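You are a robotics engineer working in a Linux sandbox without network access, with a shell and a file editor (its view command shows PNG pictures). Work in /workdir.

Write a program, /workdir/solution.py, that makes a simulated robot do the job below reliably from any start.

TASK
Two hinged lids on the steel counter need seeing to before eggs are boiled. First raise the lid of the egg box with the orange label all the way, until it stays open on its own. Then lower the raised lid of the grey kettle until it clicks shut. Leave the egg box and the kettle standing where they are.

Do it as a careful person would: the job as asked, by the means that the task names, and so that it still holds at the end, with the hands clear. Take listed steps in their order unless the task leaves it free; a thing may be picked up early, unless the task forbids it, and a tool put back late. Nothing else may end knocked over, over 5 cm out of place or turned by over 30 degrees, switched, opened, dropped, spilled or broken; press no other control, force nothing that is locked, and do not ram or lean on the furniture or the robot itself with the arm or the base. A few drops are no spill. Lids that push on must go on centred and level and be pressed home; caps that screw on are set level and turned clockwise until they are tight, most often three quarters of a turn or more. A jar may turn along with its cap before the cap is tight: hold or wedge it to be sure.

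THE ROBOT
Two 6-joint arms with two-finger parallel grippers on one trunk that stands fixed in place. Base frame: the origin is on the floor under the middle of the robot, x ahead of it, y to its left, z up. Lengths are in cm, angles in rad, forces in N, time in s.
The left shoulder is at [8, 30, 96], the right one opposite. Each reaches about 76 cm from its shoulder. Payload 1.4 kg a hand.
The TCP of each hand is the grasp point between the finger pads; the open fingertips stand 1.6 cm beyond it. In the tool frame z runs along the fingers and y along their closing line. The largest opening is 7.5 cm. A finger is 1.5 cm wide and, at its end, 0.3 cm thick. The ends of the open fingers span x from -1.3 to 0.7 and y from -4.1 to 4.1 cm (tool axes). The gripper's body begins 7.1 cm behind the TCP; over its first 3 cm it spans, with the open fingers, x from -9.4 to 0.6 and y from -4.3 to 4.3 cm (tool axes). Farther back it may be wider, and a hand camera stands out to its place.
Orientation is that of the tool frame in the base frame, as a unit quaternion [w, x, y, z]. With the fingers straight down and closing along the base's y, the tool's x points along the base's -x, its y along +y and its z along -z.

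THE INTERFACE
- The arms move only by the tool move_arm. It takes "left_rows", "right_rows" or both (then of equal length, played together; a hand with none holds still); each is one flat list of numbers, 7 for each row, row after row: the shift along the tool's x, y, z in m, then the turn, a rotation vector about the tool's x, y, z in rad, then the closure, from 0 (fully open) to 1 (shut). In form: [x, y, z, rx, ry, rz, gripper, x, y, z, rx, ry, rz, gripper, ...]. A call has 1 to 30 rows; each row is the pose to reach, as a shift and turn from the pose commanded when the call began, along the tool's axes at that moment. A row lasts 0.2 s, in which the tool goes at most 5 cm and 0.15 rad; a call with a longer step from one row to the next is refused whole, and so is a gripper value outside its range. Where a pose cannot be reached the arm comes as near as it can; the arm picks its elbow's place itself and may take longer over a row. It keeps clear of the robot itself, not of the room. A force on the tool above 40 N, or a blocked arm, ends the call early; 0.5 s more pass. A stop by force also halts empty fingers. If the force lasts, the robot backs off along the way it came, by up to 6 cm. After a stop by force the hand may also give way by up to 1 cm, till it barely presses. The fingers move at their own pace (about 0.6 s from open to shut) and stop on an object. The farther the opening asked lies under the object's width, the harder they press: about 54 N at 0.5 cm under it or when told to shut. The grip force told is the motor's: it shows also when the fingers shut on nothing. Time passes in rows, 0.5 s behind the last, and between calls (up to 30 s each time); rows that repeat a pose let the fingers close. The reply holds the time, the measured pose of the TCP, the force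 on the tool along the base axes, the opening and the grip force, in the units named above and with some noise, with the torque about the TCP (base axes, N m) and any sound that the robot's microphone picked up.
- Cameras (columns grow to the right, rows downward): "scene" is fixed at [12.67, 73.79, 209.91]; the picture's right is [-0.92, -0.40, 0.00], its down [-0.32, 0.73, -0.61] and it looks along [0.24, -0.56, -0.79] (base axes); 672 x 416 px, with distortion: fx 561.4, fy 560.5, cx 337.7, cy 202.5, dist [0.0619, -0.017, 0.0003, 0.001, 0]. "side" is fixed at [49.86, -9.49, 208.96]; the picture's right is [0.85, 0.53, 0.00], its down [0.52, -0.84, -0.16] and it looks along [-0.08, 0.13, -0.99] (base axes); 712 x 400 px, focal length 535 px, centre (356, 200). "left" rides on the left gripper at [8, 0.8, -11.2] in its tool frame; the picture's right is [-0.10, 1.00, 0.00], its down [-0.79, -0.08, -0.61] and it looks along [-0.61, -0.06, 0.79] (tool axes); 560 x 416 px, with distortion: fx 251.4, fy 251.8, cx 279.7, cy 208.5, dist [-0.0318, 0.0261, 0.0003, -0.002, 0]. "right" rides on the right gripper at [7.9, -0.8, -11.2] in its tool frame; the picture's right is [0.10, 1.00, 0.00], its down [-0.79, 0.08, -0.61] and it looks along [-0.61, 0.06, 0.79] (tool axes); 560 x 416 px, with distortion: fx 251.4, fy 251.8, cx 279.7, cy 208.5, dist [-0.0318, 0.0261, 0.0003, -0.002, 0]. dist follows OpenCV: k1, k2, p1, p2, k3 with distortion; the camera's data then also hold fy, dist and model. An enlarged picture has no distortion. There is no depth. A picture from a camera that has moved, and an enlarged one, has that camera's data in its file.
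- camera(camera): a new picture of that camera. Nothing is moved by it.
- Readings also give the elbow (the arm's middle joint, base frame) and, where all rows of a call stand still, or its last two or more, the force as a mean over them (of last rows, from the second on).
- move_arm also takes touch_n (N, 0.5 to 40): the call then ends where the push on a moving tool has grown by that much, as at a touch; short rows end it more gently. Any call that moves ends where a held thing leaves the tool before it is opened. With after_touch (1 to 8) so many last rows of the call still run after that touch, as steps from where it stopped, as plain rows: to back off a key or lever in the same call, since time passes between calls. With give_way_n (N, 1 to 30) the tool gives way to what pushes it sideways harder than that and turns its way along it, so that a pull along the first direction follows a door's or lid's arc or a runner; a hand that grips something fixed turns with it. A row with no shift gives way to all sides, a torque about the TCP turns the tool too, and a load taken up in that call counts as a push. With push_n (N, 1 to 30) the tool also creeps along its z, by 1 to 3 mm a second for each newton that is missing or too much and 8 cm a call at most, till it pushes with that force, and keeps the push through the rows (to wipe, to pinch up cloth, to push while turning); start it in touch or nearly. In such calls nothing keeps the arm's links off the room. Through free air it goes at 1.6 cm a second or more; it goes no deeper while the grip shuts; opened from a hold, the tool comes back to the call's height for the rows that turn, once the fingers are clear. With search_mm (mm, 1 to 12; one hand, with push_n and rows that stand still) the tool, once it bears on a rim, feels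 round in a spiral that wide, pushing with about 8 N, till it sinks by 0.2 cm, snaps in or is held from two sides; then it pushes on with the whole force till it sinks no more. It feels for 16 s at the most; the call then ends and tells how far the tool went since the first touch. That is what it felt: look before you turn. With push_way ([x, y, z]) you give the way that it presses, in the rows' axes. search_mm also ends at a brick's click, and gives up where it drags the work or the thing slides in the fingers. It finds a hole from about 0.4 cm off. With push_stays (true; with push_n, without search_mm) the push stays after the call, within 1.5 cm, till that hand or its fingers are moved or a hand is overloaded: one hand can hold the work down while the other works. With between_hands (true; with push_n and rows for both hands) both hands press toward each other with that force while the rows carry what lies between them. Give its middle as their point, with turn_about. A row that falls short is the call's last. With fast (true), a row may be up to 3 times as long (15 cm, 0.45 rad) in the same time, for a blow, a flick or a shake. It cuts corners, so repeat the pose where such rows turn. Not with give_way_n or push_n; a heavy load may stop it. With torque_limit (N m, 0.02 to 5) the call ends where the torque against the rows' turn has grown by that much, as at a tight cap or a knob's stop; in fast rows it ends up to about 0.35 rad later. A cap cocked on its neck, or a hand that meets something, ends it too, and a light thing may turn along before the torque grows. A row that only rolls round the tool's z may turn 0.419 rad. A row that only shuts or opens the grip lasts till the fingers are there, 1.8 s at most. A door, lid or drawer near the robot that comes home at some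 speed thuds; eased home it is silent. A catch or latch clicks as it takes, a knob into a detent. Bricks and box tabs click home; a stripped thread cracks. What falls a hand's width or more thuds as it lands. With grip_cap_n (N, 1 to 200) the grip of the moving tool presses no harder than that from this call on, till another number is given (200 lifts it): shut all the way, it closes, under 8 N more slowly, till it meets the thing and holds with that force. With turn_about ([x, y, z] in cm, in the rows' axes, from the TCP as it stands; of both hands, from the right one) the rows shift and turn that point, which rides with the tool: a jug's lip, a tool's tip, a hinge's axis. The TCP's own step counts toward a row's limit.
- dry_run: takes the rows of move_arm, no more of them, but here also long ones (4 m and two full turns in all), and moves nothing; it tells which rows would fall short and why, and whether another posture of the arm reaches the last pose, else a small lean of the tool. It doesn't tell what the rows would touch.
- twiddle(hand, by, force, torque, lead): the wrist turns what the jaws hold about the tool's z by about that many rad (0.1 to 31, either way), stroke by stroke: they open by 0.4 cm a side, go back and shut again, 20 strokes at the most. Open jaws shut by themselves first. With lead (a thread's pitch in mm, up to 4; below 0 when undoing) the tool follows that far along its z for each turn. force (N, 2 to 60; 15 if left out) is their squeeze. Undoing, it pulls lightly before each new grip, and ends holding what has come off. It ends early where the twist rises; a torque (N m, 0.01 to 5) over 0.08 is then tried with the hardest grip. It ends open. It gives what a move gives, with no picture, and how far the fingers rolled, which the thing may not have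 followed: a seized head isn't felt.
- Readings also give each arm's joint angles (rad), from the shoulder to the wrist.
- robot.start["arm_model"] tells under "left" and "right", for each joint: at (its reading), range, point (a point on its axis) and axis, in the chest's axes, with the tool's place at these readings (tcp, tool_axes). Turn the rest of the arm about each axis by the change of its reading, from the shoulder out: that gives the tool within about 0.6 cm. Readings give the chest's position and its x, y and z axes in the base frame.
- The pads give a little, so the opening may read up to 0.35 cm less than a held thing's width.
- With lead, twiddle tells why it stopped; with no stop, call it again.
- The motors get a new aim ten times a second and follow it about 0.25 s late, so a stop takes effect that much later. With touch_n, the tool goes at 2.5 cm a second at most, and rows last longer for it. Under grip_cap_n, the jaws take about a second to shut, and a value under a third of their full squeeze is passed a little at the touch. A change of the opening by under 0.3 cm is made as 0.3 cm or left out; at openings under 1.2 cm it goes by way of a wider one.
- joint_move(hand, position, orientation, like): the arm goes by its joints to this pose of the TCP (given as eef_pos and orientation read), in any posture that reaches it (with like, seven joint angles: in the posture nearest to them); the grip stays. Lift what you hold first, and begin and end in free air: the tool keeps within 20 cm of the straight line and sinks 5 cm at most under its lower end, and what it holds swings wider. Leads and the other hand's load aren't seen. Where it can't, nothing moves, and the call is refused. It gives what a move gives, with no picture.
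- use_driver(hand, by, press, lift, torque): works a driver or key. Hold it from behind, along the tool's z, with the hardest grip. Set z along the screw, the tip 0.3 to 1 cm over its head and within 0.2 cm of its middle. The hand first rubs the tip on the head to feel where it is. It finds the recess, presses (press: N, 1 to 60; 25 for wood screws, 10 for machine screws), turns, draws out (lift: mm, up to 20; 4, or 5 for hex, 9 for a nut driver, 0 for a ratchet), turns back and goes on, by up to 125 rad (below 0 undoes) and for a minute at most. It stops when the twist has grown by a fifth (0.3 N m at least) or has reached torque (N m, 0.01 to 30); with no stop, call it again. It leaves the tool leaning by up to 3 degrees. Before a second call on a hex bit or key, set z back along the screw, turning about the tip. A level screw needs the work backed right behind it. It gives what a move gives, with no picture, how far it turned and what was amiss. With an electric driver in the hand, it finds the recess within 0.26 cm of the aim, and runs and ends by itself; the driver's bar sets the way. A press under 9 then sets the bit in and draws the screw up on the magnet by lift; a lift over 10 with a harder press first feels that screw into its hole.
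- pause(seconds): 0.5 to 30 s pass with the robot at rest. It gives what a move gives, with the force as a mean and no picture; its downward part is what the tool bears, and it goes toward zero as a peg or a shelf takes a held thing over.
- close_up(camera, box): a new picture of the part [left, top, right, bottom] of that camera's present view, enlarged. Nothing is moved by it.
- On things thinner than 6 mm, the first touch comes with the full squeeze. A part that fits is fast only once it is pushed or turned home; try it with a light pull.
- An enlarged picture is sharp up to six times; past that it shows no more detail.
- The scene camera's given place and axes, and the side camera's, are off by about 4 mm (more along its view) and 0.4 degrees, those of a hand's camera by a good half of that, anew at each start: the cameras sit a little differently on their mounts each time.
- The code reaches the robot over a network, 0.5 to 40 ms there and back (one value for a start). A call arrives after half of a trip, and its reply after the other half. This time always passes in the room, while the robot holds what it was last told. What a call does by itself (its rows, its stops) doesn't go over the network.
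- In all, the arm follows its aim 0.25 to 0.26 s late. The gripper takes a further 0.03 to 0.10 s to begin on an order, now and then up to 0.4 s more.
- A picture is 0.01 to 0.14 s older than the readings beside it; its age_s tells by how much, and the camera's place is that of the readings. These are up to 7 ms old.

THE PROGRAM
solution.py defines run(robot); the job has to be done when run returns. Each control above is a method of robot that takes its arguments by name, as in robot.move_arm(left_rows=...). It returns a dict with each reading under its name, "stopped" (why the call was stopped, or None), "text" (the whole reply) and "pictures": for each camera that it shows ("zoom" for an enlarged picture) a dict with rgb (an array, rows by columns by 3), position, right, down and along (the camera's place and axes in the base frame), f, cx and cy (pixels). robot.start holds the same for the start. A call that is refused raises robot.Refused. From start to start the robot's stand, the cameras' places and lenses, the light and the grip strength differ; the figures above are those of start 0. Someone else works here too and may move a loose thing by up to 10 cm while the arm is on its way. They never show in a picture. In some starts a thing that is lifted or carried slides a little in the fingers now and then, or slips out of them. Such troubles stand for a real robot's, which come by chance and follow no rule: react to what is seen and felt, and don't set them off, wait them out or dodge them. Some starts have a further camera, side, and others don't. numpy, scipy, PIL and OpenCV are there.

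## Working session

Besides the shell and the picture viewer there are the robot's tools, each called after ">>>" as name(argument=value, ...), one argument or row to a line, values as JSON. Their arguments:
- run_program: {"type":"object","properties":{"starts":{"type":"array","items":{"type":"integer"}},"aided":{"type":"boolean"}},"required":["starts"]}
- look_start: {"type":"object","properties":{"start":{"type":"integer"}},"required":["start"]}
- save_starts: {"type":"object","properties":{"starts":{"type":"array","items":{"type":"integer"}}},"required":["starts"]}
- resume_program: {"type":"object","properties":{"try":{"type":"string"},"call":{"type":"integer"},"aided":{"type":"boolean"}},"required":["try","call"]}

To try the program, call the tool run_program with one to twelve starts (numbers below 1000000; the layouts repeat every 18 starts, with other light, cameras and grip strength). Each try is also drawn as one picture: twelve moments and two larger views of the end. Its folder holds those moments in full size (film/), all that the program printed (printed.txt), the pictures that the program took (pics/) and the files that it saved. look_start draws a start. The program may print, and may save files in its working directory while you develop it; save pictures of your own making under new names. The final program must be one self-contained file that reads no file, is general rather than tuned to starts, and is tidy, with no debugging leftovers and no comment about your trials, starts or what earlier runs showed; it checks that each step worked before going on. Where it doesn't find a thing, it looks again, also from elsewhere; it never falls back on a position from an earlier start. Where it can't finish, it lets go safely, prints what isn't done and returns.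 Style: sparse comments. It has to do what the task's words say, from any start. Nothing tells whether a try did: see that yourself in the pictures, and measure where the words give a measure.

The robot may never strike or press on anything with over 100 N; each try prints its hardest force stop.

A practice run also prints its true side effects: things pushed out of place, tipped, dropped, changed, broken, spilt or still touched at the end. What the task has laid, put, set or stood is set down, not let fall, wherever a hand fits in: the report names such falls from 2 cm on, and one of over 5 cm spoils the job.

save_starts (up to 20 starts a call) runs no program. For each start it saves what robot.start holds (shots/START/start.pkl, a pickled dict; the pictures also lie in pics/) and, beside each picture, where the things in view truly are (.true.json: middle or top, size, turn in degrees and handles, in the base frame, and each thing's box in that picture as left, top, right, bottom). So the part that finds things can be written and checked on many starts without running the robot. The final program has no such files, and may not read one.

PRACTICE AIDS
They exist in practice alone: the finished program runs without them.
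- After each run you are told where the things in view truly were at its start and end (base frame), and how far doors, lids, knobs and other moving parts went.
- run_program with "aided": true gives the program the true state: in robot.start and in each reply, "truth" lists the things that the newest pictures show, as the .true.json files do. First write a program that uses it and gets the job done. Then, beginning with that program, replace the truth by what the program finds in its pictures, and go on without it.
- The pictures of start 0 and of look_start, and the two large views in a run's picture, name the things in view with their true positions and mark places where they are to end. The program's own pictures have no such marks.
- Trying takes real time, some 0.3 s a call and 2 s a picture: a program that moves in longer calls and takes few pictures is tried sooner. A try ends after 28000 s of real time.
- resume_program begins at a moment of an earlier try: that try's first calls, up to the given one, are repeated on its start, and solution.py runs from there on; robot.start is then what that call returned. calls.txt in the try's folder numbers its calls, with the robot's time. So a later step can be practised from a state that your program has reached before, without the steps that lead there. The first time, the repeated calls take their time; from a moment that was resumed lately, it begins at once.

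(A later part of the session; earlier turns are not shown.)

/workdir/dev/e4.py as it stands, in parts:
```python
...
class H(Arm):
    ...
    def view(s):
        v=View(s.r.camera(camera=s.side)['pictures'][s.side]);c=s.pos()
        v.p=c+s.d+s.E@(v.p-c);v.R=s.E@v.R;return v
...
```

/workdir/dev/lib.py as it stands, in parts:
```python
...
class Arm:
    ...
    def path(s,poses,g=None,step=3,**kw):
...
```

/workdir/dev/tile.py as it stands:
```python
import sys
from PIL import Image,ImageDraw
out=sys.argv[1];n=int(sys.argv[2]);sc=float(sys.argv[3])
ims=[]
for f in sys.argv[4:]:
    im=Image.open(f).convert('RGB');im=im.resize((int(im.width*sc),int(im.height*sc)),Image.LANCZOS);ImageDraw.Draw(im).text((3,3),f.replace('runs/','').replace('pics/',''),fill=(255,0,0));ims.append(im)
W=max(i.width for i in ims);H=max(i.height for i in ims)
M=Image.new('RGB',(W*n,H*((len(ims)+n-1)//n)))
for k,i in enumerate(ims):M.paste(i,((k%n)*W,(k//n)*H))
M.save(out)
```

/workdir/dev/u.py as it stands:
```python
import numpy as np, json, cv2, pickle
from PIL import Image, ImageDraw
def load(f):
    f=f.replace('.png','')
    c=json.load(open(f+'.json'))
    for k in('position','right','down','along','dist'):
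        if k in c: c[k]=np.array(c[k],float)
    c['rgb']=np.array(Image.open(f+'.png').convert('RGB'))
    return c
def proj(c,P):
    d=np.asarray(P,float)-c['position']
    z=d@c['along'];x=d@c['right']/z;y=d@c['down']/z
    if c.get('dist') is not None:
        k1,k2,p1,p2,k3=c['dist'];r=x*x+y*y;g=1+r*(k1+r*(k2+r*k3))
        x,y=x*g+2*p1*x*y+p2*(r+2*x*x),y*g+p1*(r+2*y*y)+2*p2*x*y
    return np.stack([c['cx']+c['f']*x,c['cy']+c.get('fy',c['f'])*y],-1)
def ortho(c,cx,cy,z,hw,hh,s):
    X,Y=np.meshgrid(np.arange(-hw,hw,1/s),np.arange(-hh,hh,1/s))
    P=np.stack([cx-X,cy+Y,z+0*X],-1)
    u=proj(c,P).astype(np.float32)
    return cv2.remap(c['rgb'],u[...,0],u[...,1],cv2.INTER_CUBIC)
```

View /workdir/dev/m0.png

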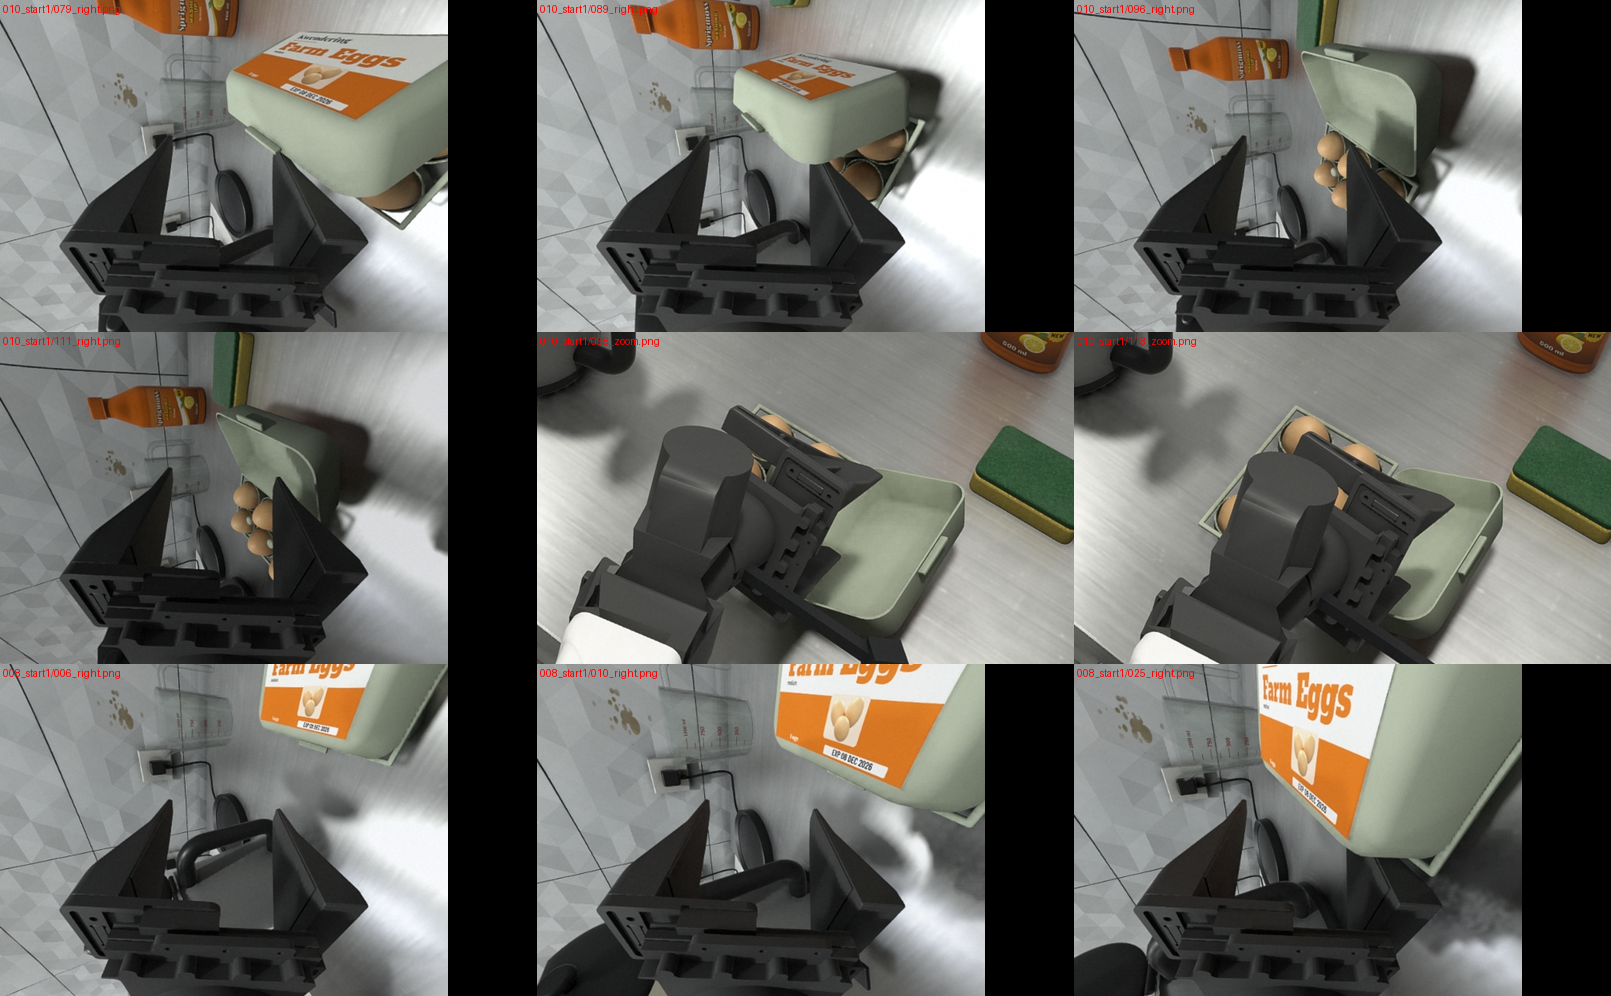

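```bash
cd /workdir; cat > dev/main.py <<'EOF'
"""Raises the lid of the egg box, then lowers the lid of the kettle until it clicks.

Lengths are in cm and angles in degrees, except for joint angles and rotation vectors.
"""

import itertools

import cv2
import numpy as np
from scipy.ndimage import map_coordinates
from scipy.optimize import least_squares, minimize
from scipy.spatial import ConvexHull
from scipy.spatial.transform import Rotation

COUNTER = 91.0
SEARCH_X, SEARCH_Y = (30, 80), (-50, 50)
ATTEMPTS = 5

# Both things have their origin on the counter, the hinge along x and the lid's free edge at +y.
BOX_HINGE = np.array([0, -5.3, 3.5])
LABEL_Z = 7.2
KETTLE_HINGE = np.array([0, -6.2, 19.9])
KNOB = np.array([0, 1.5, 22.0])
KETTLE_OPEN = 82.0

# Points on the straight edge of one open finger, in the tool frame.
FINGER_TIP = np.array([0.6, 3.75, 1.6])
FINGER_EDGE = np.array([0.6, 4.2, -0.8])


class Hitch(Exception):
    """A step did not work out."""


# Geometry

def rot(vector):
    return Rotation.from_rotvec(vector).as_matrix()


def rotvec(matrix):
    return Rotation.from_matrix(matrix).as_rotvec()


def squared_up(axes):
    return Rotation.from_matrix(np.column_stack(axes)).as_matrix()


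class Pose:
    def __init__(self, p=(0, 0, 0), R=np.eye(3)):
        self.p, self.R = np.array(p, float), R

    def __call__(self, points):
        return np.asarray(points, float) @ self.R.T + self.p

    def __matmul__(self, other):
        return Pose(self(other.p), self.R @ other.R)

    def inverse(self):
        return Pose(-self.p @ self.R, self.R.T)

    def shifted(self, by):
        return Pose(self.p + by, self.R)

    def toward(self, other, part):
        spin = rotvec(self.R.T @ other.R)
        return Pose(self.p + part * (other.p - self.p), self.R @ rot(part * spin))

    def gap(self, other):
        spin = rotvec(self.R.T @ other.R)
        return np.linalg.norm(other.p - self.p), np.degrees(np.linalg.norm(spin))


def turned(vector, about):
    R = rot(vector)
    return Pose(about - R @ about, R)


def hinged(hinge, angle):
    return turned([np.radians(angle), 0, 0], hinge)


def standing(x, y, yaw):
    return Pose((x, y, COUNTER), rot([0, 0, np.radians(yaw)]))


def placed(point, at, R):
    """The tool pose of orientation R that puts the tool's point at the given place."""
    return Pose(at - R @ point, R)


def aim(yaw, dip, roll):
    """A tool orientation; at roll 0 the camera hangs under the fingers."""
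    return Rotation.from_euler("ZYZ", [yaw, 90 + dip, roll], degrees=True).as_matrix()


def climb(score, steps, rounds):
    """The offset from zero at which the score peaks, and the score there."""
    simplex = np.vstack([np.zeros(len(steps)), np.diag(steps)])
    best = minimize(lambda v: -score(v), simplex[0], method="Nelder-Mead",
                    options=dict(initial_simplex=simplex, maxfev=rounds, xatol=0.01))
    return best.x, -best.fun


# Shapes, each a list of convex parts given by their corners

def ring(radius, z, y=0.0, n=20):
    a = np.arange(n) * 2 * np.pi / n
    return np.column_stack([radius * np.cos(a), y + radius * np.sin(a), np.full(n, z)])


def ball(centre, radii):
    rings = [ring(np.sqrt(1 - z * z), z, n=8) for z in (-0.92, -0.4, 0.4, 0.92)]
    return np.vstack(rings) * 1.04 * np.array(radii) + centre


def block(xs, ys, zs):
    return np.array(list(itertools.product(xs, ys, zs)), float)


def finger(side):
    tip = block((-0.9, 0.6), (3.75, 4.1), (1.6,))
    root = np.vstack([block((-9.4, 0.6), (3.75,), (-7.1,)), block((-9.4, 0.6), (6.0,), (-6.8,))])
    return np.vstack([tip, root]) * (1, side, 1)


GRIPPER = [finger(1), finger(-1), block((-9.4, 1.0), (-5, 5), (-10, -7.1))]
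HAND = GRIPPER + [block((6.5, 9.5), (-2, 2), (-13, -10)), block((-8, -1), (-3.5, 3.5), (-22, -10))]
HAND_POINTS = np.vstack([np.linspace(a, b, 5) for part in HAND
                         for a, b in itertools.combinations(part, 2)])

BOX_BASE = block((-7.8, 7.8), (-5.3, 5.3), (0, 3.4))
BOX_LID = np.vstack([block((-7.4, 7.4), (-5.1, 5.1), (3.5,)), block((-6.6, 6.6), (-4.3, 4.3), (7.2,))])


class KettleShape:
    def __init__(self, lid):
        bar = [(0, -6.3, 18.3), (0, -10.8, 18), (0, -12.7, 16), (0, -12.7, 6.5),
               (0, -11.2, 4.9), (0, -8, 4.5)]
        self.fittings = [np.vstack([ball(a, 1.1), ball(b, 1.1)]) for a, b in zip(bar, bar[1:])]
        self.fittings.append(turned([0, 0, np.radians(210)], np.zeros(3))(
            block((9.7, 12.2), (-1.2, 1.2), (2, 2.6))))
        spout = np.array([[-3.3, 4.9, 19.6], [3.3, 4.9, 19.6], [-0.5, 8, 19.6], [0.5, 8, 19.6]])
        self.foot = np.vstack([ring(7.8, 0), ring(7.8, 1)])
        self.body = [np.vstack([ring(7.8, 1), ring(7.1, 10), ring(5.9, 19.6)]),
                     np.vstack([spout, [0, 6.2, 15.5]])]
        self.mouth = [ring(5.55, 19.6), spout - (0, 0.5, 0)]
        dome = np.vstack([ring(5.2, 19.1), ring(5.9, 19.6), ring(5.9, 20.1), ring(3, 20.7)])
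        dome[:, 1] = np.minimum(dome[:, 1], 4.0)
        stem = np.vstack([ring(0.45, z, KNOB[1], 6) for z in (20.5, KNOB[2])])
        self.lid = [hinged(KETTLE_HINGE, lid)(part) for part in (dome, stem, ball(KNOB, (1.3, 1.3, 0.6)))]

    def parts(self):
        return self.fittings + self.body + self.lid

    def layers(self, eye):
        """The parts from back to front as seen from the eye, each with its darkness."""
        steep = eye[2] > 4 * np.hypot(*eye[:2])
        near = [steep or part.mean(0)[:2] @ eye[:2] >= 0 for part in self.fittings]
        groups = [([part for part, n in zip(self.fittings, near) if not n] + [self.foot], 1.0),
                  (self.body, 0.25),
                  (self.mouth if eye[2] > 19.6 else [], 0.8),
                  ([part for part, n in zip(self.fittings, near) if n] + self.lid, 1.0)]
        return [(part, darkness) for parts, darkness in groups for part in parts]


# Pictures

class View:
    def __init__(self, picture, hidden=()):
        self.rgb = np.asarray(picture["rgb"], np.float32)
        self.size = np.array(self.rgb.shape[1::-1])
        self.pose = Pose(picture["position"],
                         squared_up([picture["right"], picture["down"], picture["along"]]))
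        self.f = np.array([picture["f"], picture.get("fy", picture["f"])])
        self.centre = np.array([picture["cx"], picture["cy"]]) - 0.5
        self.dist = picture.get("dist")
        covered = self.paint([(part, 1) for part in hidden], Pose())
        self.clear = 1 - cv2.dilate(covered, np.ones((15, 15)))

    def pixel(self, points):
        d = (points - self.pose.p) @ self.pose.R
        x, y = np.moveaxis(np.clip(d[..., :2] / np.maximum(d[..., 2:], 0.5), -2, 2), -1, 0)
        if self.dist is not None:
            k1, k2, p1, p2, k3 = self.dist
            r = x * x + y * y
            gain = 1 + r * (k1 + r * (k2 + r * k3))
            x, y = (x * gain + 2 * p1 * x * y + p2 * (r + 2 * x * x),
                    y * gain + 2 * p2 * x * y + p1 * (r + 2 * y * y))
        return np.stack([x, y], -1) * self.f + self.centre

    def inside(self, pixels, margin=1):
        return ((pixels >= margin) & (pixels <= self.size - 1 - margin)).all(-1)

    def px_per_cm(self, point):
        return self.f[0] / np.linalg.norm(point - self.pose.p)

    def paint(self, layers, pose, scale=1, corner=0, size=None):
        image = np.zeros((self.size if size is None else size)[::-1], np.uint8)
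        if layers:
            pixels = (self.pixel(pose(np.vstack([part for part, _ in layers]))) + 0.5) * scale
            pixels = np.round(16 * (pixels - 0.5 - corner)).astype(np.int32)
            ends = np.cumsum([len(part) for part, _ in layers])
            for corners, (_, shade) in zip(np.split(pixels, ends), layers):
                cv2.fillConvexPoly(image, cv2.convexHull(corners), int(250 * shade), cv2.LINE_8, 4)
        return image.astype(np.float32) / 250


def sample(image, pixels):
    return map_coordinates(image, [pixels[..., 1], pixels[..., 0]], order=1, mode="nearest")


def blurred(image, sigma):
    return cv2.GaussianBlur(np.asarray(image, np.float32), (0, 0), sigma)


def standard(values):
    return (values - values.mean()) / (values.std() + 1e-6)


def peaks(scores, count, spread):
    """The indices (yaw, x, y) of the highest scores that lie apart."""
    scores = scores.copy()
    for _ in range(count):
        k, i, j = np.unravel_index(scores.argmax(), scores.shape)
        yield k, i, j
        yaws = np.arange(k - 1, k + 2) % len(scores)
        scores[yaws, max(0, i - spread):i + spread + 1, max(0, j - spread):j + spread + 1] = -1


# Seeing the egg box

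def orangeness(view):
    red, blue = view.rgb[..., 0], view.rgb[..., 2]
    return red - blue * np.clip(np.median(red + 1) / np.median(blue + 1), 0.75, 1.3)


def label_art(x, y, blur):
    """How orange the print is at these places on the lid."""
    def band(v, low, high):
        return (np.tanh((v - low) / (1.2 * blur)) - np.tanh((v - high) / (1.2 * blur))) / 2

    patches = [(1.0, -5.82, 5.82, 0.43, 3.61), (-0.9, -2.73, -0.06, 0.43, 2.6),
               (0.4, -2.47, -0.3, 0.5, 2.2), (-0.95, -4.89, -0.4, 2.96, 3.47),
               (0.55, 0.3, 4.8, -1.5, -0.45), (0.55, -4.4, -0.3, -1.5, -0.3)]
    return sum(w * band(x, x0, x1) * band(y, y0, y1) for w, x0, x1, y0, y1 in patches)


def label_guesses(view):
    """Where a shut egg box may stand, best first."""
    x, y = np.meshgrid(np.arange(*SEARCH_X, 0.5), np.arange(*SEARCH_Y, 0.5), indexing="ij")
    pixels = view.pixel(np.stack([x, y, np.full_like(x, COUNTER + LABEL_Z)], -1))
    flat = blurred(sample(orangeness(view), pixels) * view.inside(pixels), 0.8)
    u, v = np.mgrid[-8:8.1:0.5, -8:8.1:0.5]
    scores = []
    for yaw in np.radians(np.arange(0, 360, 10)):
        a, b = u * np.cos(yaw) + v * np.sin(yaw), v * np.cos(yaw) - u * np.sin(yaw)
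        area = (abs(a) < 7) & (abs(b) < 4.8)
        art = np.zeros_like(a)
        art[area] = standard(label_art(a[area], b[area], 0.5))
        match, mean, power = (cv2.filter2D(image, -1, kernel / area.sum())
                              for image, kernel in ((flat, art), (flat, area), (flat ** 2, area)))
        scores.append(match / np.sqrt(np.maximum(power - mean ** 2, 0) + 50))
    scores = np.array(scores)
    return [standing(x[i, j], y[i, j], 10 * k) for k, i, j in peaks(scores, 3, 6) if scores[k, i, j] > 0.45]


def fit_label(view, lid, firmness):
    """Refines the pose of the lid, whose tilt and height are held with that firmness."""
    orange, middle = orangeness(view), np.array([0, 1, LABEL_Z])
    up, level = lid.R[:, 2], lid(middle)
    for blur, step, margin in ((0.5, 0.5, 1.0), (0.25, 0.25, 0.7), (0.06, 0.1, 0.45)):
        points = block(np.arange(-5.82 - margin, 5.82 + margin, step),
                       np.arange(-3.61 - margin, 3.61 + margin, step), (LABEL_Z,))
        if blur < 0.2:
            points = points[(points[:, 1] > 0.1) | (points[:, 1] < -2.6)]
        shown = view.inside(view.pixel(lid(points)), 3)
        if shown.mean() < 0.25:
            return lid, 0.0
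        points = points[shown]
        art = standard(label_art(points[:, 0], points[:, 1], blur))
        image = blurred(orange, max(0.6, 0.6 * blur * view.px_per_cm(level)))

        def moved(v):
            return (lid @ turned((v[3:] - 1) / 10, middle)).shifted(v[:3] - 1)

        def seen(pose):
            return standard(sample(image, view.pixel(pose(points))))

        def misfit(v):
            pose = moved(v)
            return np.r_[(seen(pose) - art) * 10 / np.sqrt(len(art)),
                         firmness * (pose.R[:, 2] - up), firmness / 10 * (pose(middle) - level) @ up]

        lid = moved(least_squares(misfit, np.ones(6), diff_step=0.01, max_nfev=25).x)
    return lid, float(np.mean(seen(lid) * art))


def box_lid_angle(view, box):
    """The lid angle whose outline best fits the pale green card, and how well it fits."""
    red, green, blue = np.moveaxis(np.log(blurred(view.rgb, 2) + 5), -1, 0)
    tint = green - (red + blue) / 2
    tint -= np.median(tint[view.clear > 0])
    card = np.exp(-((tint - 0.11) / 0.06) ** 2)
    angles = np.arange(0, 161, 5)
    outlines = [view.paint([(BOX_LID, 1)], box @ hinged(BOX_HINGE, a)) for a in angles]
    swept = (np.max(outlines, 0) > 0) & (view.clear > 0)
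    if swept.sum() < 500:
        return 0, 0.0
    fits = [np.mean(standard(outline[swept]) * standard(card[swept])) for outline in outlines]
    return angles[np.argmax(fits)], max(fits)


# Seeing the kettle

class Edges:
    """Scores how well the edges of a picture follow those of the kettle."""

    def __init__(self, view, scale, blur=1.0):
        self.view, self.scale = view, scale
        grey, self.clear = (cv2.resize(image, None, fx=scale, fy=scale, interpolation=cv2.INTER_AREA)
                            for image in (np.log(view.rgb.mean(2) + 12), view.clear))
        gy, gx = np.gradient(blurred(grey, blur))
        weight = self.clear / (np.hypot(gx, gy) + 0.05 / blur)
        self.flux = np.gradient(gx * weight, axis=1) + np.gradient(gy * weight, axis=0)
        self.flux[[0, -1]] = self.flux[:, [0, -1]] = 0

    @staticmethod
    def window(image, corner, size):
        shift = np.float32([[1, 0, -corner[0]], [0, 1, -corner[1]]])
        return cv2.warpAffine(image, shift, tuple(map(int, size)), flags=cv2.INTER_NEAREST)

    def scores(self, shape, pose, reach=0):
        """The score at every shift in the picture of up to `reach` pixels."""
        layers = shape.layers(pose.inverse()(self.view.pose.p))
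        pixels = self.view.pixel(pose(np.vstack([part for part, _ in layers]))) * self.scale
        limit = np.array(self.flux.shape[::-1]) + 20
        corner = np.clip(np.floor(pixels.min(0)) - 3, -20, limit).astype(int)
        size = np.clip(np.ceil(pixels.max(0)) + 4, -20, limit).astype(int) - corner
        if size.min() < 8:
            return np.zeros((2 * reach + 1, 2 * reach + 1), np.float32)
        stamp = self.view.paint(layers, pose, 3 * self.scale, 3 * corner, 3 * size)
        stamp = cv2.resize(stamp, tuple(map(int, size)), interpolation=cv2.INTER_AREA)
        outline = np.hypot(*np.gradient(blurred(stamp, 0.8)))
        length = (outline * (0.4 + 0.6 * self.window(self.clear, corner, size))).sum()
        flux = self.window(self.flux, corner - reach, size + 2 * reach)
        match = cv2.matchTemplate(flux, stamp, cv2.TM_CCORR) if reach else np.array([[np.vdot(flux, stamp)]])
        return match / (length + 1e-3)

    def score(self, shape, pose):
        return float(self.scores(shape, pose)[0, 0])


def kettle_guesses(view, shape):
    """Where the kettle may stand, from a sweep over the counter in tiles."""
    edges = Edges(view, 2 / view.px_per_cm(np.array([55, 0, COUNTER + 14])), 1.2)
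    x, y = np.meshgrid(np.arange(*SEARCH_X, 1.0), np.arange(*SEARCH_Y, 1.0), indexing="ij")
    tops = np.stack([x, y, np.full_like(x, COUNTER + 18)], -1)
    scores = np.zeros((18,) + x.shape)
    for i, j in itertools.product(range(0, x.shape[0], 10), range(0, x.shape[1], 10)):
        tile = tops[i:i + 10, j:j + 10]
        middle = tile.mean((0, 1))
        if view.inside(view.pixel(middle), -30):
            shifts = (view.pixel(tile) - view.pixel(middle)) * edges.scale
            reach = int(abs(shifts).max()) + 1
            for k in range(18):
                around = edges.scores(shape, standing(*middle[:2], 20 * k), reach)
                scores[k, i:i + 10, j:j + 10] = sample(around, shifts + reach)
    return [standing(x[i, j], y[i, j], 20 * k) for k, i, j in peaks(scores, 4, 3)]


def fit_standing_kettle(view, shape, kettle):
    edges = Edges(view, min(1.0, 5 / view.px_per_cm(kettle.p)))

    def moved(v):
        return kettle @ Pose((v[0], v[1], 0), rot([0, 0, v[2] / 10]))

    best, score = climb(lambda v: edges.score(shape, moved(v)), (0.7, 0.7, 1.5), 80)
    return moved(best), score


def fit_kettle(view, shape, kettle, slack):
    """Refines the whole pose of the kettle in a hand's picture, `slack` degrees off at most."""
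    edges = Edges(view, 0.35, 1.2)
    reach = int(np.radians(slack) * view.f[0] * edges.scale)
    scores = edges.scores(shape, kettle, reach)
    down, right = (np.array(np.unravel_index(scores.argmax(), scores.shape)) - reach) / edges.scale
    middle = np.array([0, -6, 20])
    d = view.pose.inverse()(kettle(middle))
    kettle = kettle.shifted(view.pose.R @ (np.array([right, down, 0]) * d[2] / view.f[0]))
    ray = d / np.linalg.norm(d)
    across = np.cross(ray, (0, 1, 0))
    axes = view.pose.R @ np.column_stack([across, np.cross(ray, across), 3 * ray])

    def moved(v):
        return (kettle @ turned(v[3:] / 8, middle)).shifted(axes @ v[:3])

    for scale, step in ((0.2, 0.6), (0.35, 0.4), (0.7, 0.2)):
        edges = Edges(view, scale, 1.2)
        best, score = climb(lambda v: edges.score(shape, moved(v)), np.full(6, step), 250)
        kettle = moved(best)
    return kettle, score
EOF
cat > dev/t6.py <<'EOF'
exec(open('/workdir/dev/main.py').read())
import sys,time,pickle,json,glob
sys.path.insert(0,'/workdir/dev')
from u import load,Image
np.set_printoptions(precision=2,suppress=True,linewidth=170)
def tru(s):
    th={}
    for f in glob.glob(f'/workdir/shots/{s}/pics/*.true.json'):
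        for t in json.load(open(f))['things']: th[t['name']]=t
    return th
def yaw(P): return np.degrees(np.arctan2(P.R[1,0],P.R[0,0]))
if __name__=='__main__':
  for s in sys.argv[1:]:
    d=pickle.load(open(f'/workdir/shots/{s}/start.pkl','rb'));B=np.array(tru(s)['egg box']['centre'])
    o=[]
    for cam in('scene','side'):
        v=View(d['pictures'][cam]);t=time.time();o.append(cam)
        for g in label_guesses(v):
            P,q=fit_label(v,g,30)
            o.append('%.2f(%.1f %.1f %.0f)'%(q,*(P.p-B)[:2],yaw(P)))
    print(s,*o,'%.1fs'%(time.time()-t))
EOF
python3 dev/t6.py $(ls shots | sort -n)
```

```text
0 scene 0.92(0.2 -0.2 0) 0.68(0.1 3.7 -180) 0.92(0.2 -0.2 0) side 0.95(-0.4 0.2 0) 0.70(-0.4 4.2 180) 0.95(-0.4 0.2 0) 0.4s
1 scene 0.94(-0.9 -0.5 0) 0.69(-0.9 3.5 180) 0.94(-0.9 -0.5 0) side 0.95(0.0 0.2 0) 0.70(-0.0 4.2 180) 0.95(0.0 0.2 0) 0.4s
2 scene 0.92(-0.2 0.5 0) 0.67(-0.3 4.4 -180) 0.92(-0.2 0.5 0) side 0.95(0.2 0.0 0) 0.70(0.2 4.0 180) 0.95(0.2 0.0 0) 0.4s
3 scene 0.91(-1.0 0.1 -1) 0.66(-1.0 4.0 179) 0.91(-1.0 0.1 -1) side 0.94(-0.2 0.2 0) 0.70(-0.2 4.2 180) 0.94(-0.2 0.2 0) 0.6s
4 scene 0.95(-0.9 -0.2 0) 0.69(-1.0 3.8 180) 0.95(-0.9 -0.2 0) side 0.95(0.5 0.3 0) 0.70(0.5 4.3 180) 0.66(6.1 4.3 178) 0.4s
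5 scene 0.92(-0.6 0.2 0) 0.70(-0.7 4.1 -180) 0.92(-0.6 0.2 0) side 0.94(-0.6 0.4 0) 0.70(-0.6 4.4 180) 0.94(-0.6 0.4 0) 0.4s
6 scene 0.95(0.6 -0.2 1) 0.70(0.5 3.8 -180) 0.95(0.6 -0.2 1) side 0.95(-0.3 -0.4 0) 0.70(-0.3 3.6 180) 0.95(-0.3 -0.4 0) 0.4s
7 scene 0.89(0.4 -0.1 0) 0.66(0.2 3.8 180) 0.89(0.4 -0.1 0) side 0.95(0.1 -0.0 0) 0.69(0.1 3.9 180) 0.95(0.1 -0.0 0) 0.5s
8 scene 0.91(0.1 1.2 -0) 0.65(0.0 5.2 179) 0.64(22.9 0.0 -68) side 0.94(-0.0 -0.2 0) 0.69(-0.1 3.8 180) 0.94(-0.0 -0.2 0) 0.4s
9 scene 0.93(0.2 0.8 0) 0.65(0.1 4.8 180) 0.93(0.2 0.8 0) side 0.95(-0.0 -0.1 0) 0.69(-0.0 3.8 180) 0.95(-0.0 -0.1 0) 0.4s
10 scene 0.91(0.1 -0.5 -0) 0.65(0.0 3.5 179) 0.91(0.1 -0.5 -0) side 0.94(-0.0 -0.3 0) 0.69(-0.0 3.7 180) 0.94(-0.0 -0.3 0) 0.4s
11 scene 0.91(0.1 1.0 0) 0.91(0.1 1.0 0) 0.65(0.0 4.9 -180) side 0.95(0.3 0.5 0) 0.71(0.3 4.5 180) 0.95(0.3 0.5 0) 0.4s
12 scene 0.57(-4.3 3.6 175) 0.56(-1.8 -0.4 -2) 0.57(-4.3 3.6 175) side 0.93(0.1 -0.1 0) 0.68(0.1 3.9 180) 0.93(0.1 -0.1 0) 0.6s
13 scene 0.91(0.5 -1.2 0) 0.63(0.4 2.7 180) 0.91(0.5 -1.2 0) side 0.95(0.4 0.3 0) 0.70(0.3 4.3 180) 0.95(0.4 0.3 0) 0.4s
14 scene 0.90(0.9 1.2 -0) 0.63(0.8 5.1 180) 0.72(24.1 0.9 -42) side 0.95(-0.3 -0.1 0) 0.69(-0.3 3.9 180) 0.95(-0.3 -0.1 0) 0.4s
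15 scene 0.89(-0.3 0.0 0) 0.64(-0.5 3.9 -180) 0.89(-0.3 0.0 0) side 0.95(0.3 0.0 0) 0.68(0.3 4.0 180) 0.95(0.3 0.0 0) 0.5s
16 scene 0.94(0.6 -0.2 0) 0.62(0.5 3.8 180) 0.66(6.2 3.8 -180) side 0.96(-0.0 -0.1 0) 0.69(-0.1 3.9 180) 0.96(-0.0 -0.1 0) 0.4s
17 scene 0.91(0.3 -0.0 0) 0.61(0.2 3.9 -180) 0.65(5.8 4.1 -178) side 0.95(-0.1 -0.6 0) 0.70(-0.1 3.4 180) 0.95(-0.1 -0.6 0) 0.4s
100 scene 0.89(-0.7 2.1 -1) 0.66(-0.7 6.0 179) 0.89(-0.7 2.1 -1) side 0.95(0.0 -0.3 0) 0.70(0.0 3.7 180) 0.95(0.0 -0.3 0) 0.4s
101 scene 0.92(0.3 -0.7 0) 0.67(0.3 3.2 180) 0.92(0.3 -0.7 0) side 0.95(0.5 -0.5 0) 0.69(0.5 3.5 180) 0.95(0.5 -0.5 0) 0.4s
102 scene 0.89(1.6 0.2 1) 0.65(1.3 4.1 -180) 0.89(1.6 0.2 1) side 0.95(-0.1 -0.2 0) 0.71(-0.1 3.8 180) 0.95(-0.1 -0.2 0) 0.4s
103 scene 0.91(-0.5 1.0 0) 0.64(-0.6 4.9 -180) 0.91(-0.5 1.0 0) side 0.95(0.4 0.3 -0) 0.69(0.5 4.2 180) 0.95(0.4 0.3 -0) 0.4s
104 scene 0.90(0.8 0.9 0) 0.62(0.7 4.8 180) 0.90(0.8 0.9 0) side 0.93(0.8 -0.1 0) 0.68(0.8 3.9 180) 0.67(6.4 4.0 -180) 0.4s
105 scene 0.91(-0.6 0.6 0) 0.66(-0.7 4.6 180) 0.91(-0.6 0.6 0) side 0.93(-0.4 0.6 0) 0.69(-0.5 4.6 180) 0.93(-0.4 0.6 0) 0.4s
106 scene 0.91(0.2 -0.4 0) 0.67(0.1 3.5 -180) 0.91(0.2 -0.4 0) side 0.95(0.5 -0.4 0) 0.71(0.4 3.6 180) 0.95(0.5 -0.4 0) 0.3s
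107 scene 0.91(-0.0 -1.1 0) 0.66(5.5 3.0 -179) 0.59(-0.1 2.9 180) side 0.95(0.0 -0.0 -0) 0.68(-0.0 4.0 180) 0.95(0.0 -0.0 -0) 0.3s
108 scene 0.93(0.4 1.0 -0) 0.67(6.0 5.0 180) 0.60(0.4 5.1 179) side 0.95(0.1 0.2 -0) 0.70(0.1 4.2 180) 0.95(0.1 0.2 -0) 0.4s
109 scene 0.88(-0.3 -0.1 -0) 0.65(-0.5 3.7 180) 0.88(-0.3 -0.1 -0) side 0.94(0.2 0.2 0) 0.67(0.1 4.1 180) 0.70(5.8 4.1 178) 0.4s
110 scene 0.91(0.0 1.1 -0) 0.66(-0.0 5.0 180) 0.91(0.0 1.1 -0) side 0.94(-0.0 -0.2 -0) 0.69(-0.0 3.8 180) 0.94(-0.0 -0.2 -0) 0.4s
111 scene 0.93(0.5 -0.9 -0) 0.66(0.5 3.0 180) 0.93(0.5 -0.9 -0) side 0.95(-0.3 0.3 0) 0.70(-0.4 4.3 -180) 0.95(-0.3 0.3 0) 0.4s
112 scene 0.90(-0.5 -0.1 0) 0.63(-0.6 3.9 180) 0.90(-0.5 -0.1 0) side 0.93(-0.4 0.2 1) 0.69(-0.5 4.1 -180) 0.93(-0.4 0.2 1) 0.4s
113 scene 0.75(23.3 1.0 -61) 0.61(-0.5 0.3 -1) 0.61(-3.1 4.2 178) side 0.94(0.1 0.3 0) 0.69(0.0 4.3 180) 0.94(0.1 0.3 0) 0.4s
114 scene 0.91(0.1 1.2 1) 0.65(0.0 5.1 -180) 0.91(0.1 1.2 1) side 0.95(-0.3 -0.1 0) 0.70(-0.3 3.9 180) 0.95(-0.3 -0.1 0) 0.3s
115 scene 0.91(0.4 -0.2 -0) 0.65(0.2 3.7 179) 0.91(0.4 -0.2 -0) side 0.95(-0.1 -0.2 0) 0.69(-0.1 3.8 180) 0.95(-0.1 -0.2 0) 0.4s
116 scene 0.94(0.1 0.2 0) 0.65(0.0 4.2 -180) 0.94(0.1 0.2 0) side 0.95(-0.2 0.2 0) 0.69(-0.2 4.2 180) 0.95(-0.2 0.2 0) 0.4s
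117 scene 0.91(0.1 0.6 -0) 0.65(-0.1 4.5 180) 0.91(0.1 0.6 -0) side 0.94(-0.1 -0.4 0) 0.69(-0.2 3.6 180) 0.94(-0.1 -0.4 0) 0.4s
5003 scene 0.92(-0.4 -0.6 0) 0.66(-0.5 3.3 180) 0.65(5.2 3.3 179) side 0.94(0.3 -0.0 0) 0.69(0.3 4.0 180) 0.94(0.3 -0.0 0) 0.5s
77777 scene 0.94(-0.8 -0.2 -0) 0.68(-0.8 3.7 180) 0.94(-0.8 -0.2 -0) side 0.95(-0.4 -0.3 0) 0.70(-0.4 3.7 180) 0.95(-0.4 -0.3 0) 0.4s
```

```bash
cd /workdir; python3 dev/tile.py dev/m0.png 2 0.9 shots/{12,113,117,100}/pics/000_scene.png; python3 - <<'EOF'
import pickle,glob,numpy as np
np.set_printoptions(precision=1,suppress=True)
for s in (0,1,2,3,4,5,12,113,117,100):
    d=pickle.load(open(f'/workdir/shots/{s}/start.pkl','rb'));c=d['pictures']['scene']
    print(s,c['position'],c['along'],c['f'],c['rgb'].shape,d['left_eef_pos'],d['right_eef_pos'])
EOF
```

```text
0 [ 12.7  73.8 209.9] [ 0.2 -0.6 -0.8] 561.4 (416, 672, 3) [30.32, 30.01, 103.2] [23.72, -46.33, 103.46]
1 [  3.9 -41.9 181.8] [ 0.5  0.4 -0.7] 524.0 (416, 672, 3) [30.62, 29.79, 88.51] [30.59, -30.04, 88.45]
2 [ 16.4  54.7 179.1] [ 0.3 -0.6 -0.8] 448.5 (416, 672, 3) [30.53, 30.03, 103.22] [24.3, -46.71, 103.37]
3 [ 11.   76.5 206.9] [ 0.2 -0.6 -0.8] 561.4 (416, 672, 3) [30.3, 29.88, 103.08] [23.71, -46.25, 103.41]
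4 [  9.7 -38.8 187.1] [ 0.5  0.4 -0.8] 503.7 (416, 672, 3) [30.59, 30.19, 88.45] [30.64, -30.21, 88.42]
5 [-20.7 -62.7 215.4] [ 0.5  0.4 -0.8] 540.3 (416, 672, 3) [30.56, 30.0, 103.32] [23.64, -45.88, 103.36]
12 [ 38.   67.9 172.2] [ 0.1 -0.8 -0.6] 561.4 (416, 672, 3) [30.58, 30.24, 88.43] [30.55, -30.18, 88.4]
113 [ 31.6  68.9 165.4] [ 0.2 -0.9 -0.5] 561.4 (416, 672, 3) [30.54, 30.01, 103.33] [23.64, -45.87, 103.37]
117 [-31.   69.9 186. ] [ 0.6 -0.6 -0.6] 561.4 (416, 672, 3) [30.57, 29.76, 103.35] [23.67, -46.38, 103.51]
100 [  1.3  95.4 180.6] [ 0.3 -0.7 -0.6] 549.4 (416, 672, 3) [30.58, 30.03, 88.49] [30.57, -30.04, 88.43]
```

View /workdir/dev/m0.png

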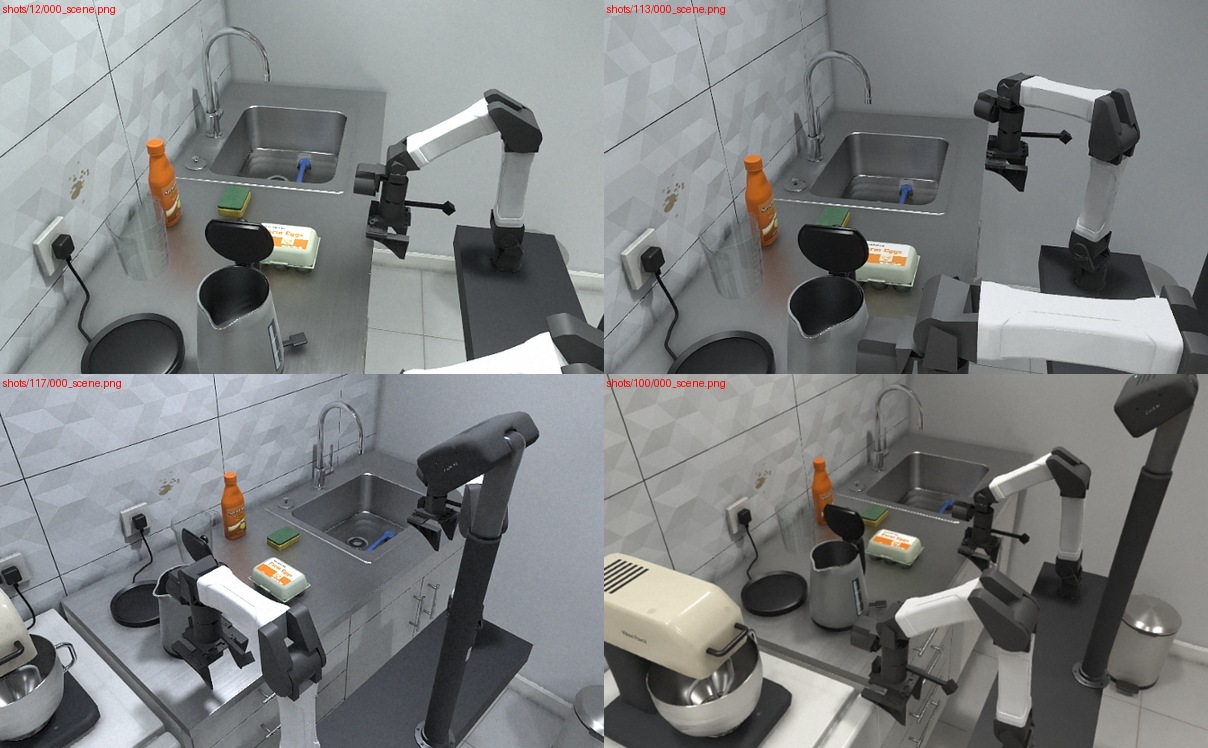

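```bash
cd /workdir; cat > dev/t7.py <<'EOF'
exec(open('/workdir/dev/t6.py').read().split("if __name__")[0])
cv2.setNumThreads(1)
shape=KettleShape(82)
for s in sys.argv[2:]:
    d=pickle.load(open(f'/workdir/shots/{s}/start.pkl','rb'));K=np.array(tru(s)['kettle']['centre'])+[0,3.1,0]
    v=View(d['pictures'][sys.argv[1]]);t=time.time();o=[]
    for P,q in sorted([fit_standing_kettle(v,shape,g) for g in kettle_guesses(v,shape)],key=lambda r:-r[1]):
        o.append('%.2f(%.1f %.1f %.0f)'%(q,*(P.p-K)[:2],yaw(P)))
    print(s,*o,'%.1fs'%(time.time()-t))
EOF
export OMP_NUM_THREADS=1
python3 dev/t7.py scene $(ls shots | sort -n | head -19) > dev/o1.txt & python3 dev/t7.py scene $(ls shots | sort -n | tail -19) > dev/o2.txt; wait; cat dev/o1.txt dev/o2.txt
```

```text
0 0.63(0.2 -0.2 0) 0.26(2.8 -0.1 -12) 0.21(-21.0 9.1 39) 0.20(25.0 -8.0 -179) 1.2s
1 0.65(-0.7 -0.3 -1) 0.33(-2.3 -1.3 -0) 0.28(2.2 -11.4 -56) 0.23(6.9 18.6 166) 1.3s
2 0.55(-0.3 0.4 0) 0.26(11.0 -14.1 -106) 0.26(-20.1 19.6 46) 0.19(-24.7 18.4 78) 1.4s
3 0.65(-0.5 -0.1 -1) 0.31(-0.3 -0.2 -99) 0.21(-21.4 9.1 39) 0.19(-5.0 -7.3 123) 1.2s
4 0.65(-0.9 0.1 -0) 0.26(-4.6 -0.2 19) 0.25(8.4 20.0 169) 0.24(12.7 33.3 106) 1.2s
5 0.68(-0.6 0.4 -0) 0.68(-0.5 0.4 -1) 0.29(13.4 33.7 107) 0.27(8.1 20.7 165) 1.2s
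6 0.67(0.1 0.0 2) 0.27(-1.0 -0.6 57) 0.24(14.7 -34.5 54) 0.18(14.2 -32.9 14) 1.1s
7 0.58(0.3 -0.2 0) 0.31(0.6 -0.4 66) 0.28(10.1 -13.3 -105) 0.24(10.9 -9.4 -84) 1.3s
8 0.59(0.2 0.6 1) 0.24(2.8 11.5 -83) 0.24(-14.4 -4.5 -177) 0.18(-6.3 11.4 36) 1.3s
9 0.52(0.1 0.4 1) 0.23(-24.2 7.4 81) 0.22(3.1 0.8 -16) 0.20(6.2 3.6 136) 1.5s
10 0.70(0.3 -0.8 -1) 0.36(0.3 -0.8 -83) 0.35(0.4 -0.8 -123) 0.19(-29.1 -26.7 38) 1.3s
11 0.51(-0.1 0.8 1) 0.31(-8.9 36.2 -117) 0.23(-25.6 18.6 -125) 0.19(6.4 6.3 121) 1.3s
12 0.57(-1.3 -0.2 0) 0.48(8.7 13.1 -151) 0.39(10.6 14.6 -133) 0.14(-25.9 -27.9 163) 1.0s
13 0.58(0.2 -1.0 1) 0.58(0.1 -1.0 1) 0.27(-8.5 9.2 -118) 0.22(8.5 2.5 138) 1.3s
14 0.52(0.8 0.7 1) 0.35(0.9 0.6 51) 0.23(-25.5 -56.5 29) 0.19(17.4 19.4 -38) 1.3s
15 0.58(-0.4 -0.2 3) 0.33(-9.2 8.2 54) 0.26(4.3 -11.4 59) 0.22(5.3 -11.1 -167) 1.2s
16 0.50(0.5 -0.1 -0) 0.25(-20.4 20.0 141) 0.24(-0.8 -10.3 144) 0.21(-23.3 19.3 -94) 1.1s
17 0.61(0.3 0.1 -1) 0.27(9.5 -11.2 -96) 0.24(-9.9 6.6 59) 0.18(-15.3 33.0 -103) 1.3s
100 0.55(-0.3 1.2 0) 0.34(19.1 3.3 -168) 0.28(-0.3 1.0 53) 0.24(0.0 1.0 -89) 1.3s
101 0.67(0.1 -0.4 1) 0.29(16.5 33.0 117) 0.29(-11.0 24.0 -63) 0.22(12.4 19.9 -178) 1.2s
102 0.53(1.2 0.4 1) 0.53(1.2 0.3 1) 0.30(4.9 0.2 -18) 0.23(10.0 -12.4 -105) 1.3s
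103 0.50(-0.5 0.7 2) 0.36(18.9 3.4 72) 0.31(-0.4 0.6 -114) 0.27(14.5 -17.8 -103) 1.4s
104 0.54(0.8 0.5 1) 0.34(20.4 3.0 71) 0.25(16.2 -17.1 -102) 0.18(-20.9 18.8 -145) 1.4s
105 0.47(-0.9 0.7 1) 0.47(-1.0 0.7 2) 0.24(9.2 -12.4 -102) 0.18(0.0 12.7 -104) 1.4s
106 0.57(-0.1 -0.3 0) 0.21(10.7 -13.7 -103) 0.20(0.6 5.6 120) 0.19(-15.5 32.1 -98) 1.4s
107 0.64(-0.4 -0.9 1) 0.25(-24.6 18.2 100) 0.22(6.7 1.2 140) 0.22(4.8 24.9 -140) 1.2s
108 0.53(0.4 0.8 -1) 0.32(0.5 0.7 177) 0.22(-21.5 8.7 147) 0.21(-21.7 10.9 -37) 1.1s
109 0.52(-0.3 -0.1 1) 0.24(10.2 -13.0 -102) 0.22(-15.8 16.9 -99) 0.18(5.4 -13.2 -139) 1.2s
110 0.54(-0.2 0.8 1) 0.24(5.1 4.3 139) 0.23(11.6 -9.1 -82) 0.22(13.1 -13.8 -118) 1.3s
111 0.52(0.4 -0.8 1) 0.23(20.3 1.9 43) 0.22(4.1 3.1 124) 0.20(-10.3 3.1 73) 1.3s
112 0.72(-0.2 -0.2 -1) 0.28(14.7 -17.5 -98) 0.21(-28.5 -26.8 41) 0.18(0.2 -2.1 -120) 1.4s
113 0.59(-0.3 0.4 1) 0.57(7.5 16.0 -150) 0.35(-22.3 8.0 173) 0.28(9.9 14.1 118) 1.1s
114 0.57(0.1 0.7 1) 0.22(-25.1 -69.6 -6) 0.20(-19.6 10.4 -157) 0.18(-10.4 -6.1 -141) 1.2s
115 0.70(0.5 -0.3 -0) 0.26(4.6 4.3 129) 0.25(-1.1 -2.1 -119) 0.21(-28.2 23.3 70) 1.2s
116 0.51(-0.0 0.2 -0) 0.23(14.3 6.5 124) 0.22(-1.8 11.5 114) 0.22(15.6 7.9 -115) 1.0s
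117 0.30(0.3 0.2 3) 0.28(-1.2 -68.5 55) 0.28(-1.2 -68.5 17) 0.19(0.5 0.2 -98) 1.3s
5003 0.51(-0.3 -0.6 -0) 0.20(1.1 -12.4 158) 0.18(-20.5 18.0 -139) 0.15(-16.6 16.3 64) 1.3s
77777 0.58(-0.6 -0.0 -1) 0.25(0.3 8.7 122) 0.24(12.9 7.3 -178) 0.20(-25.1 10.2 -178) 1.0s
```

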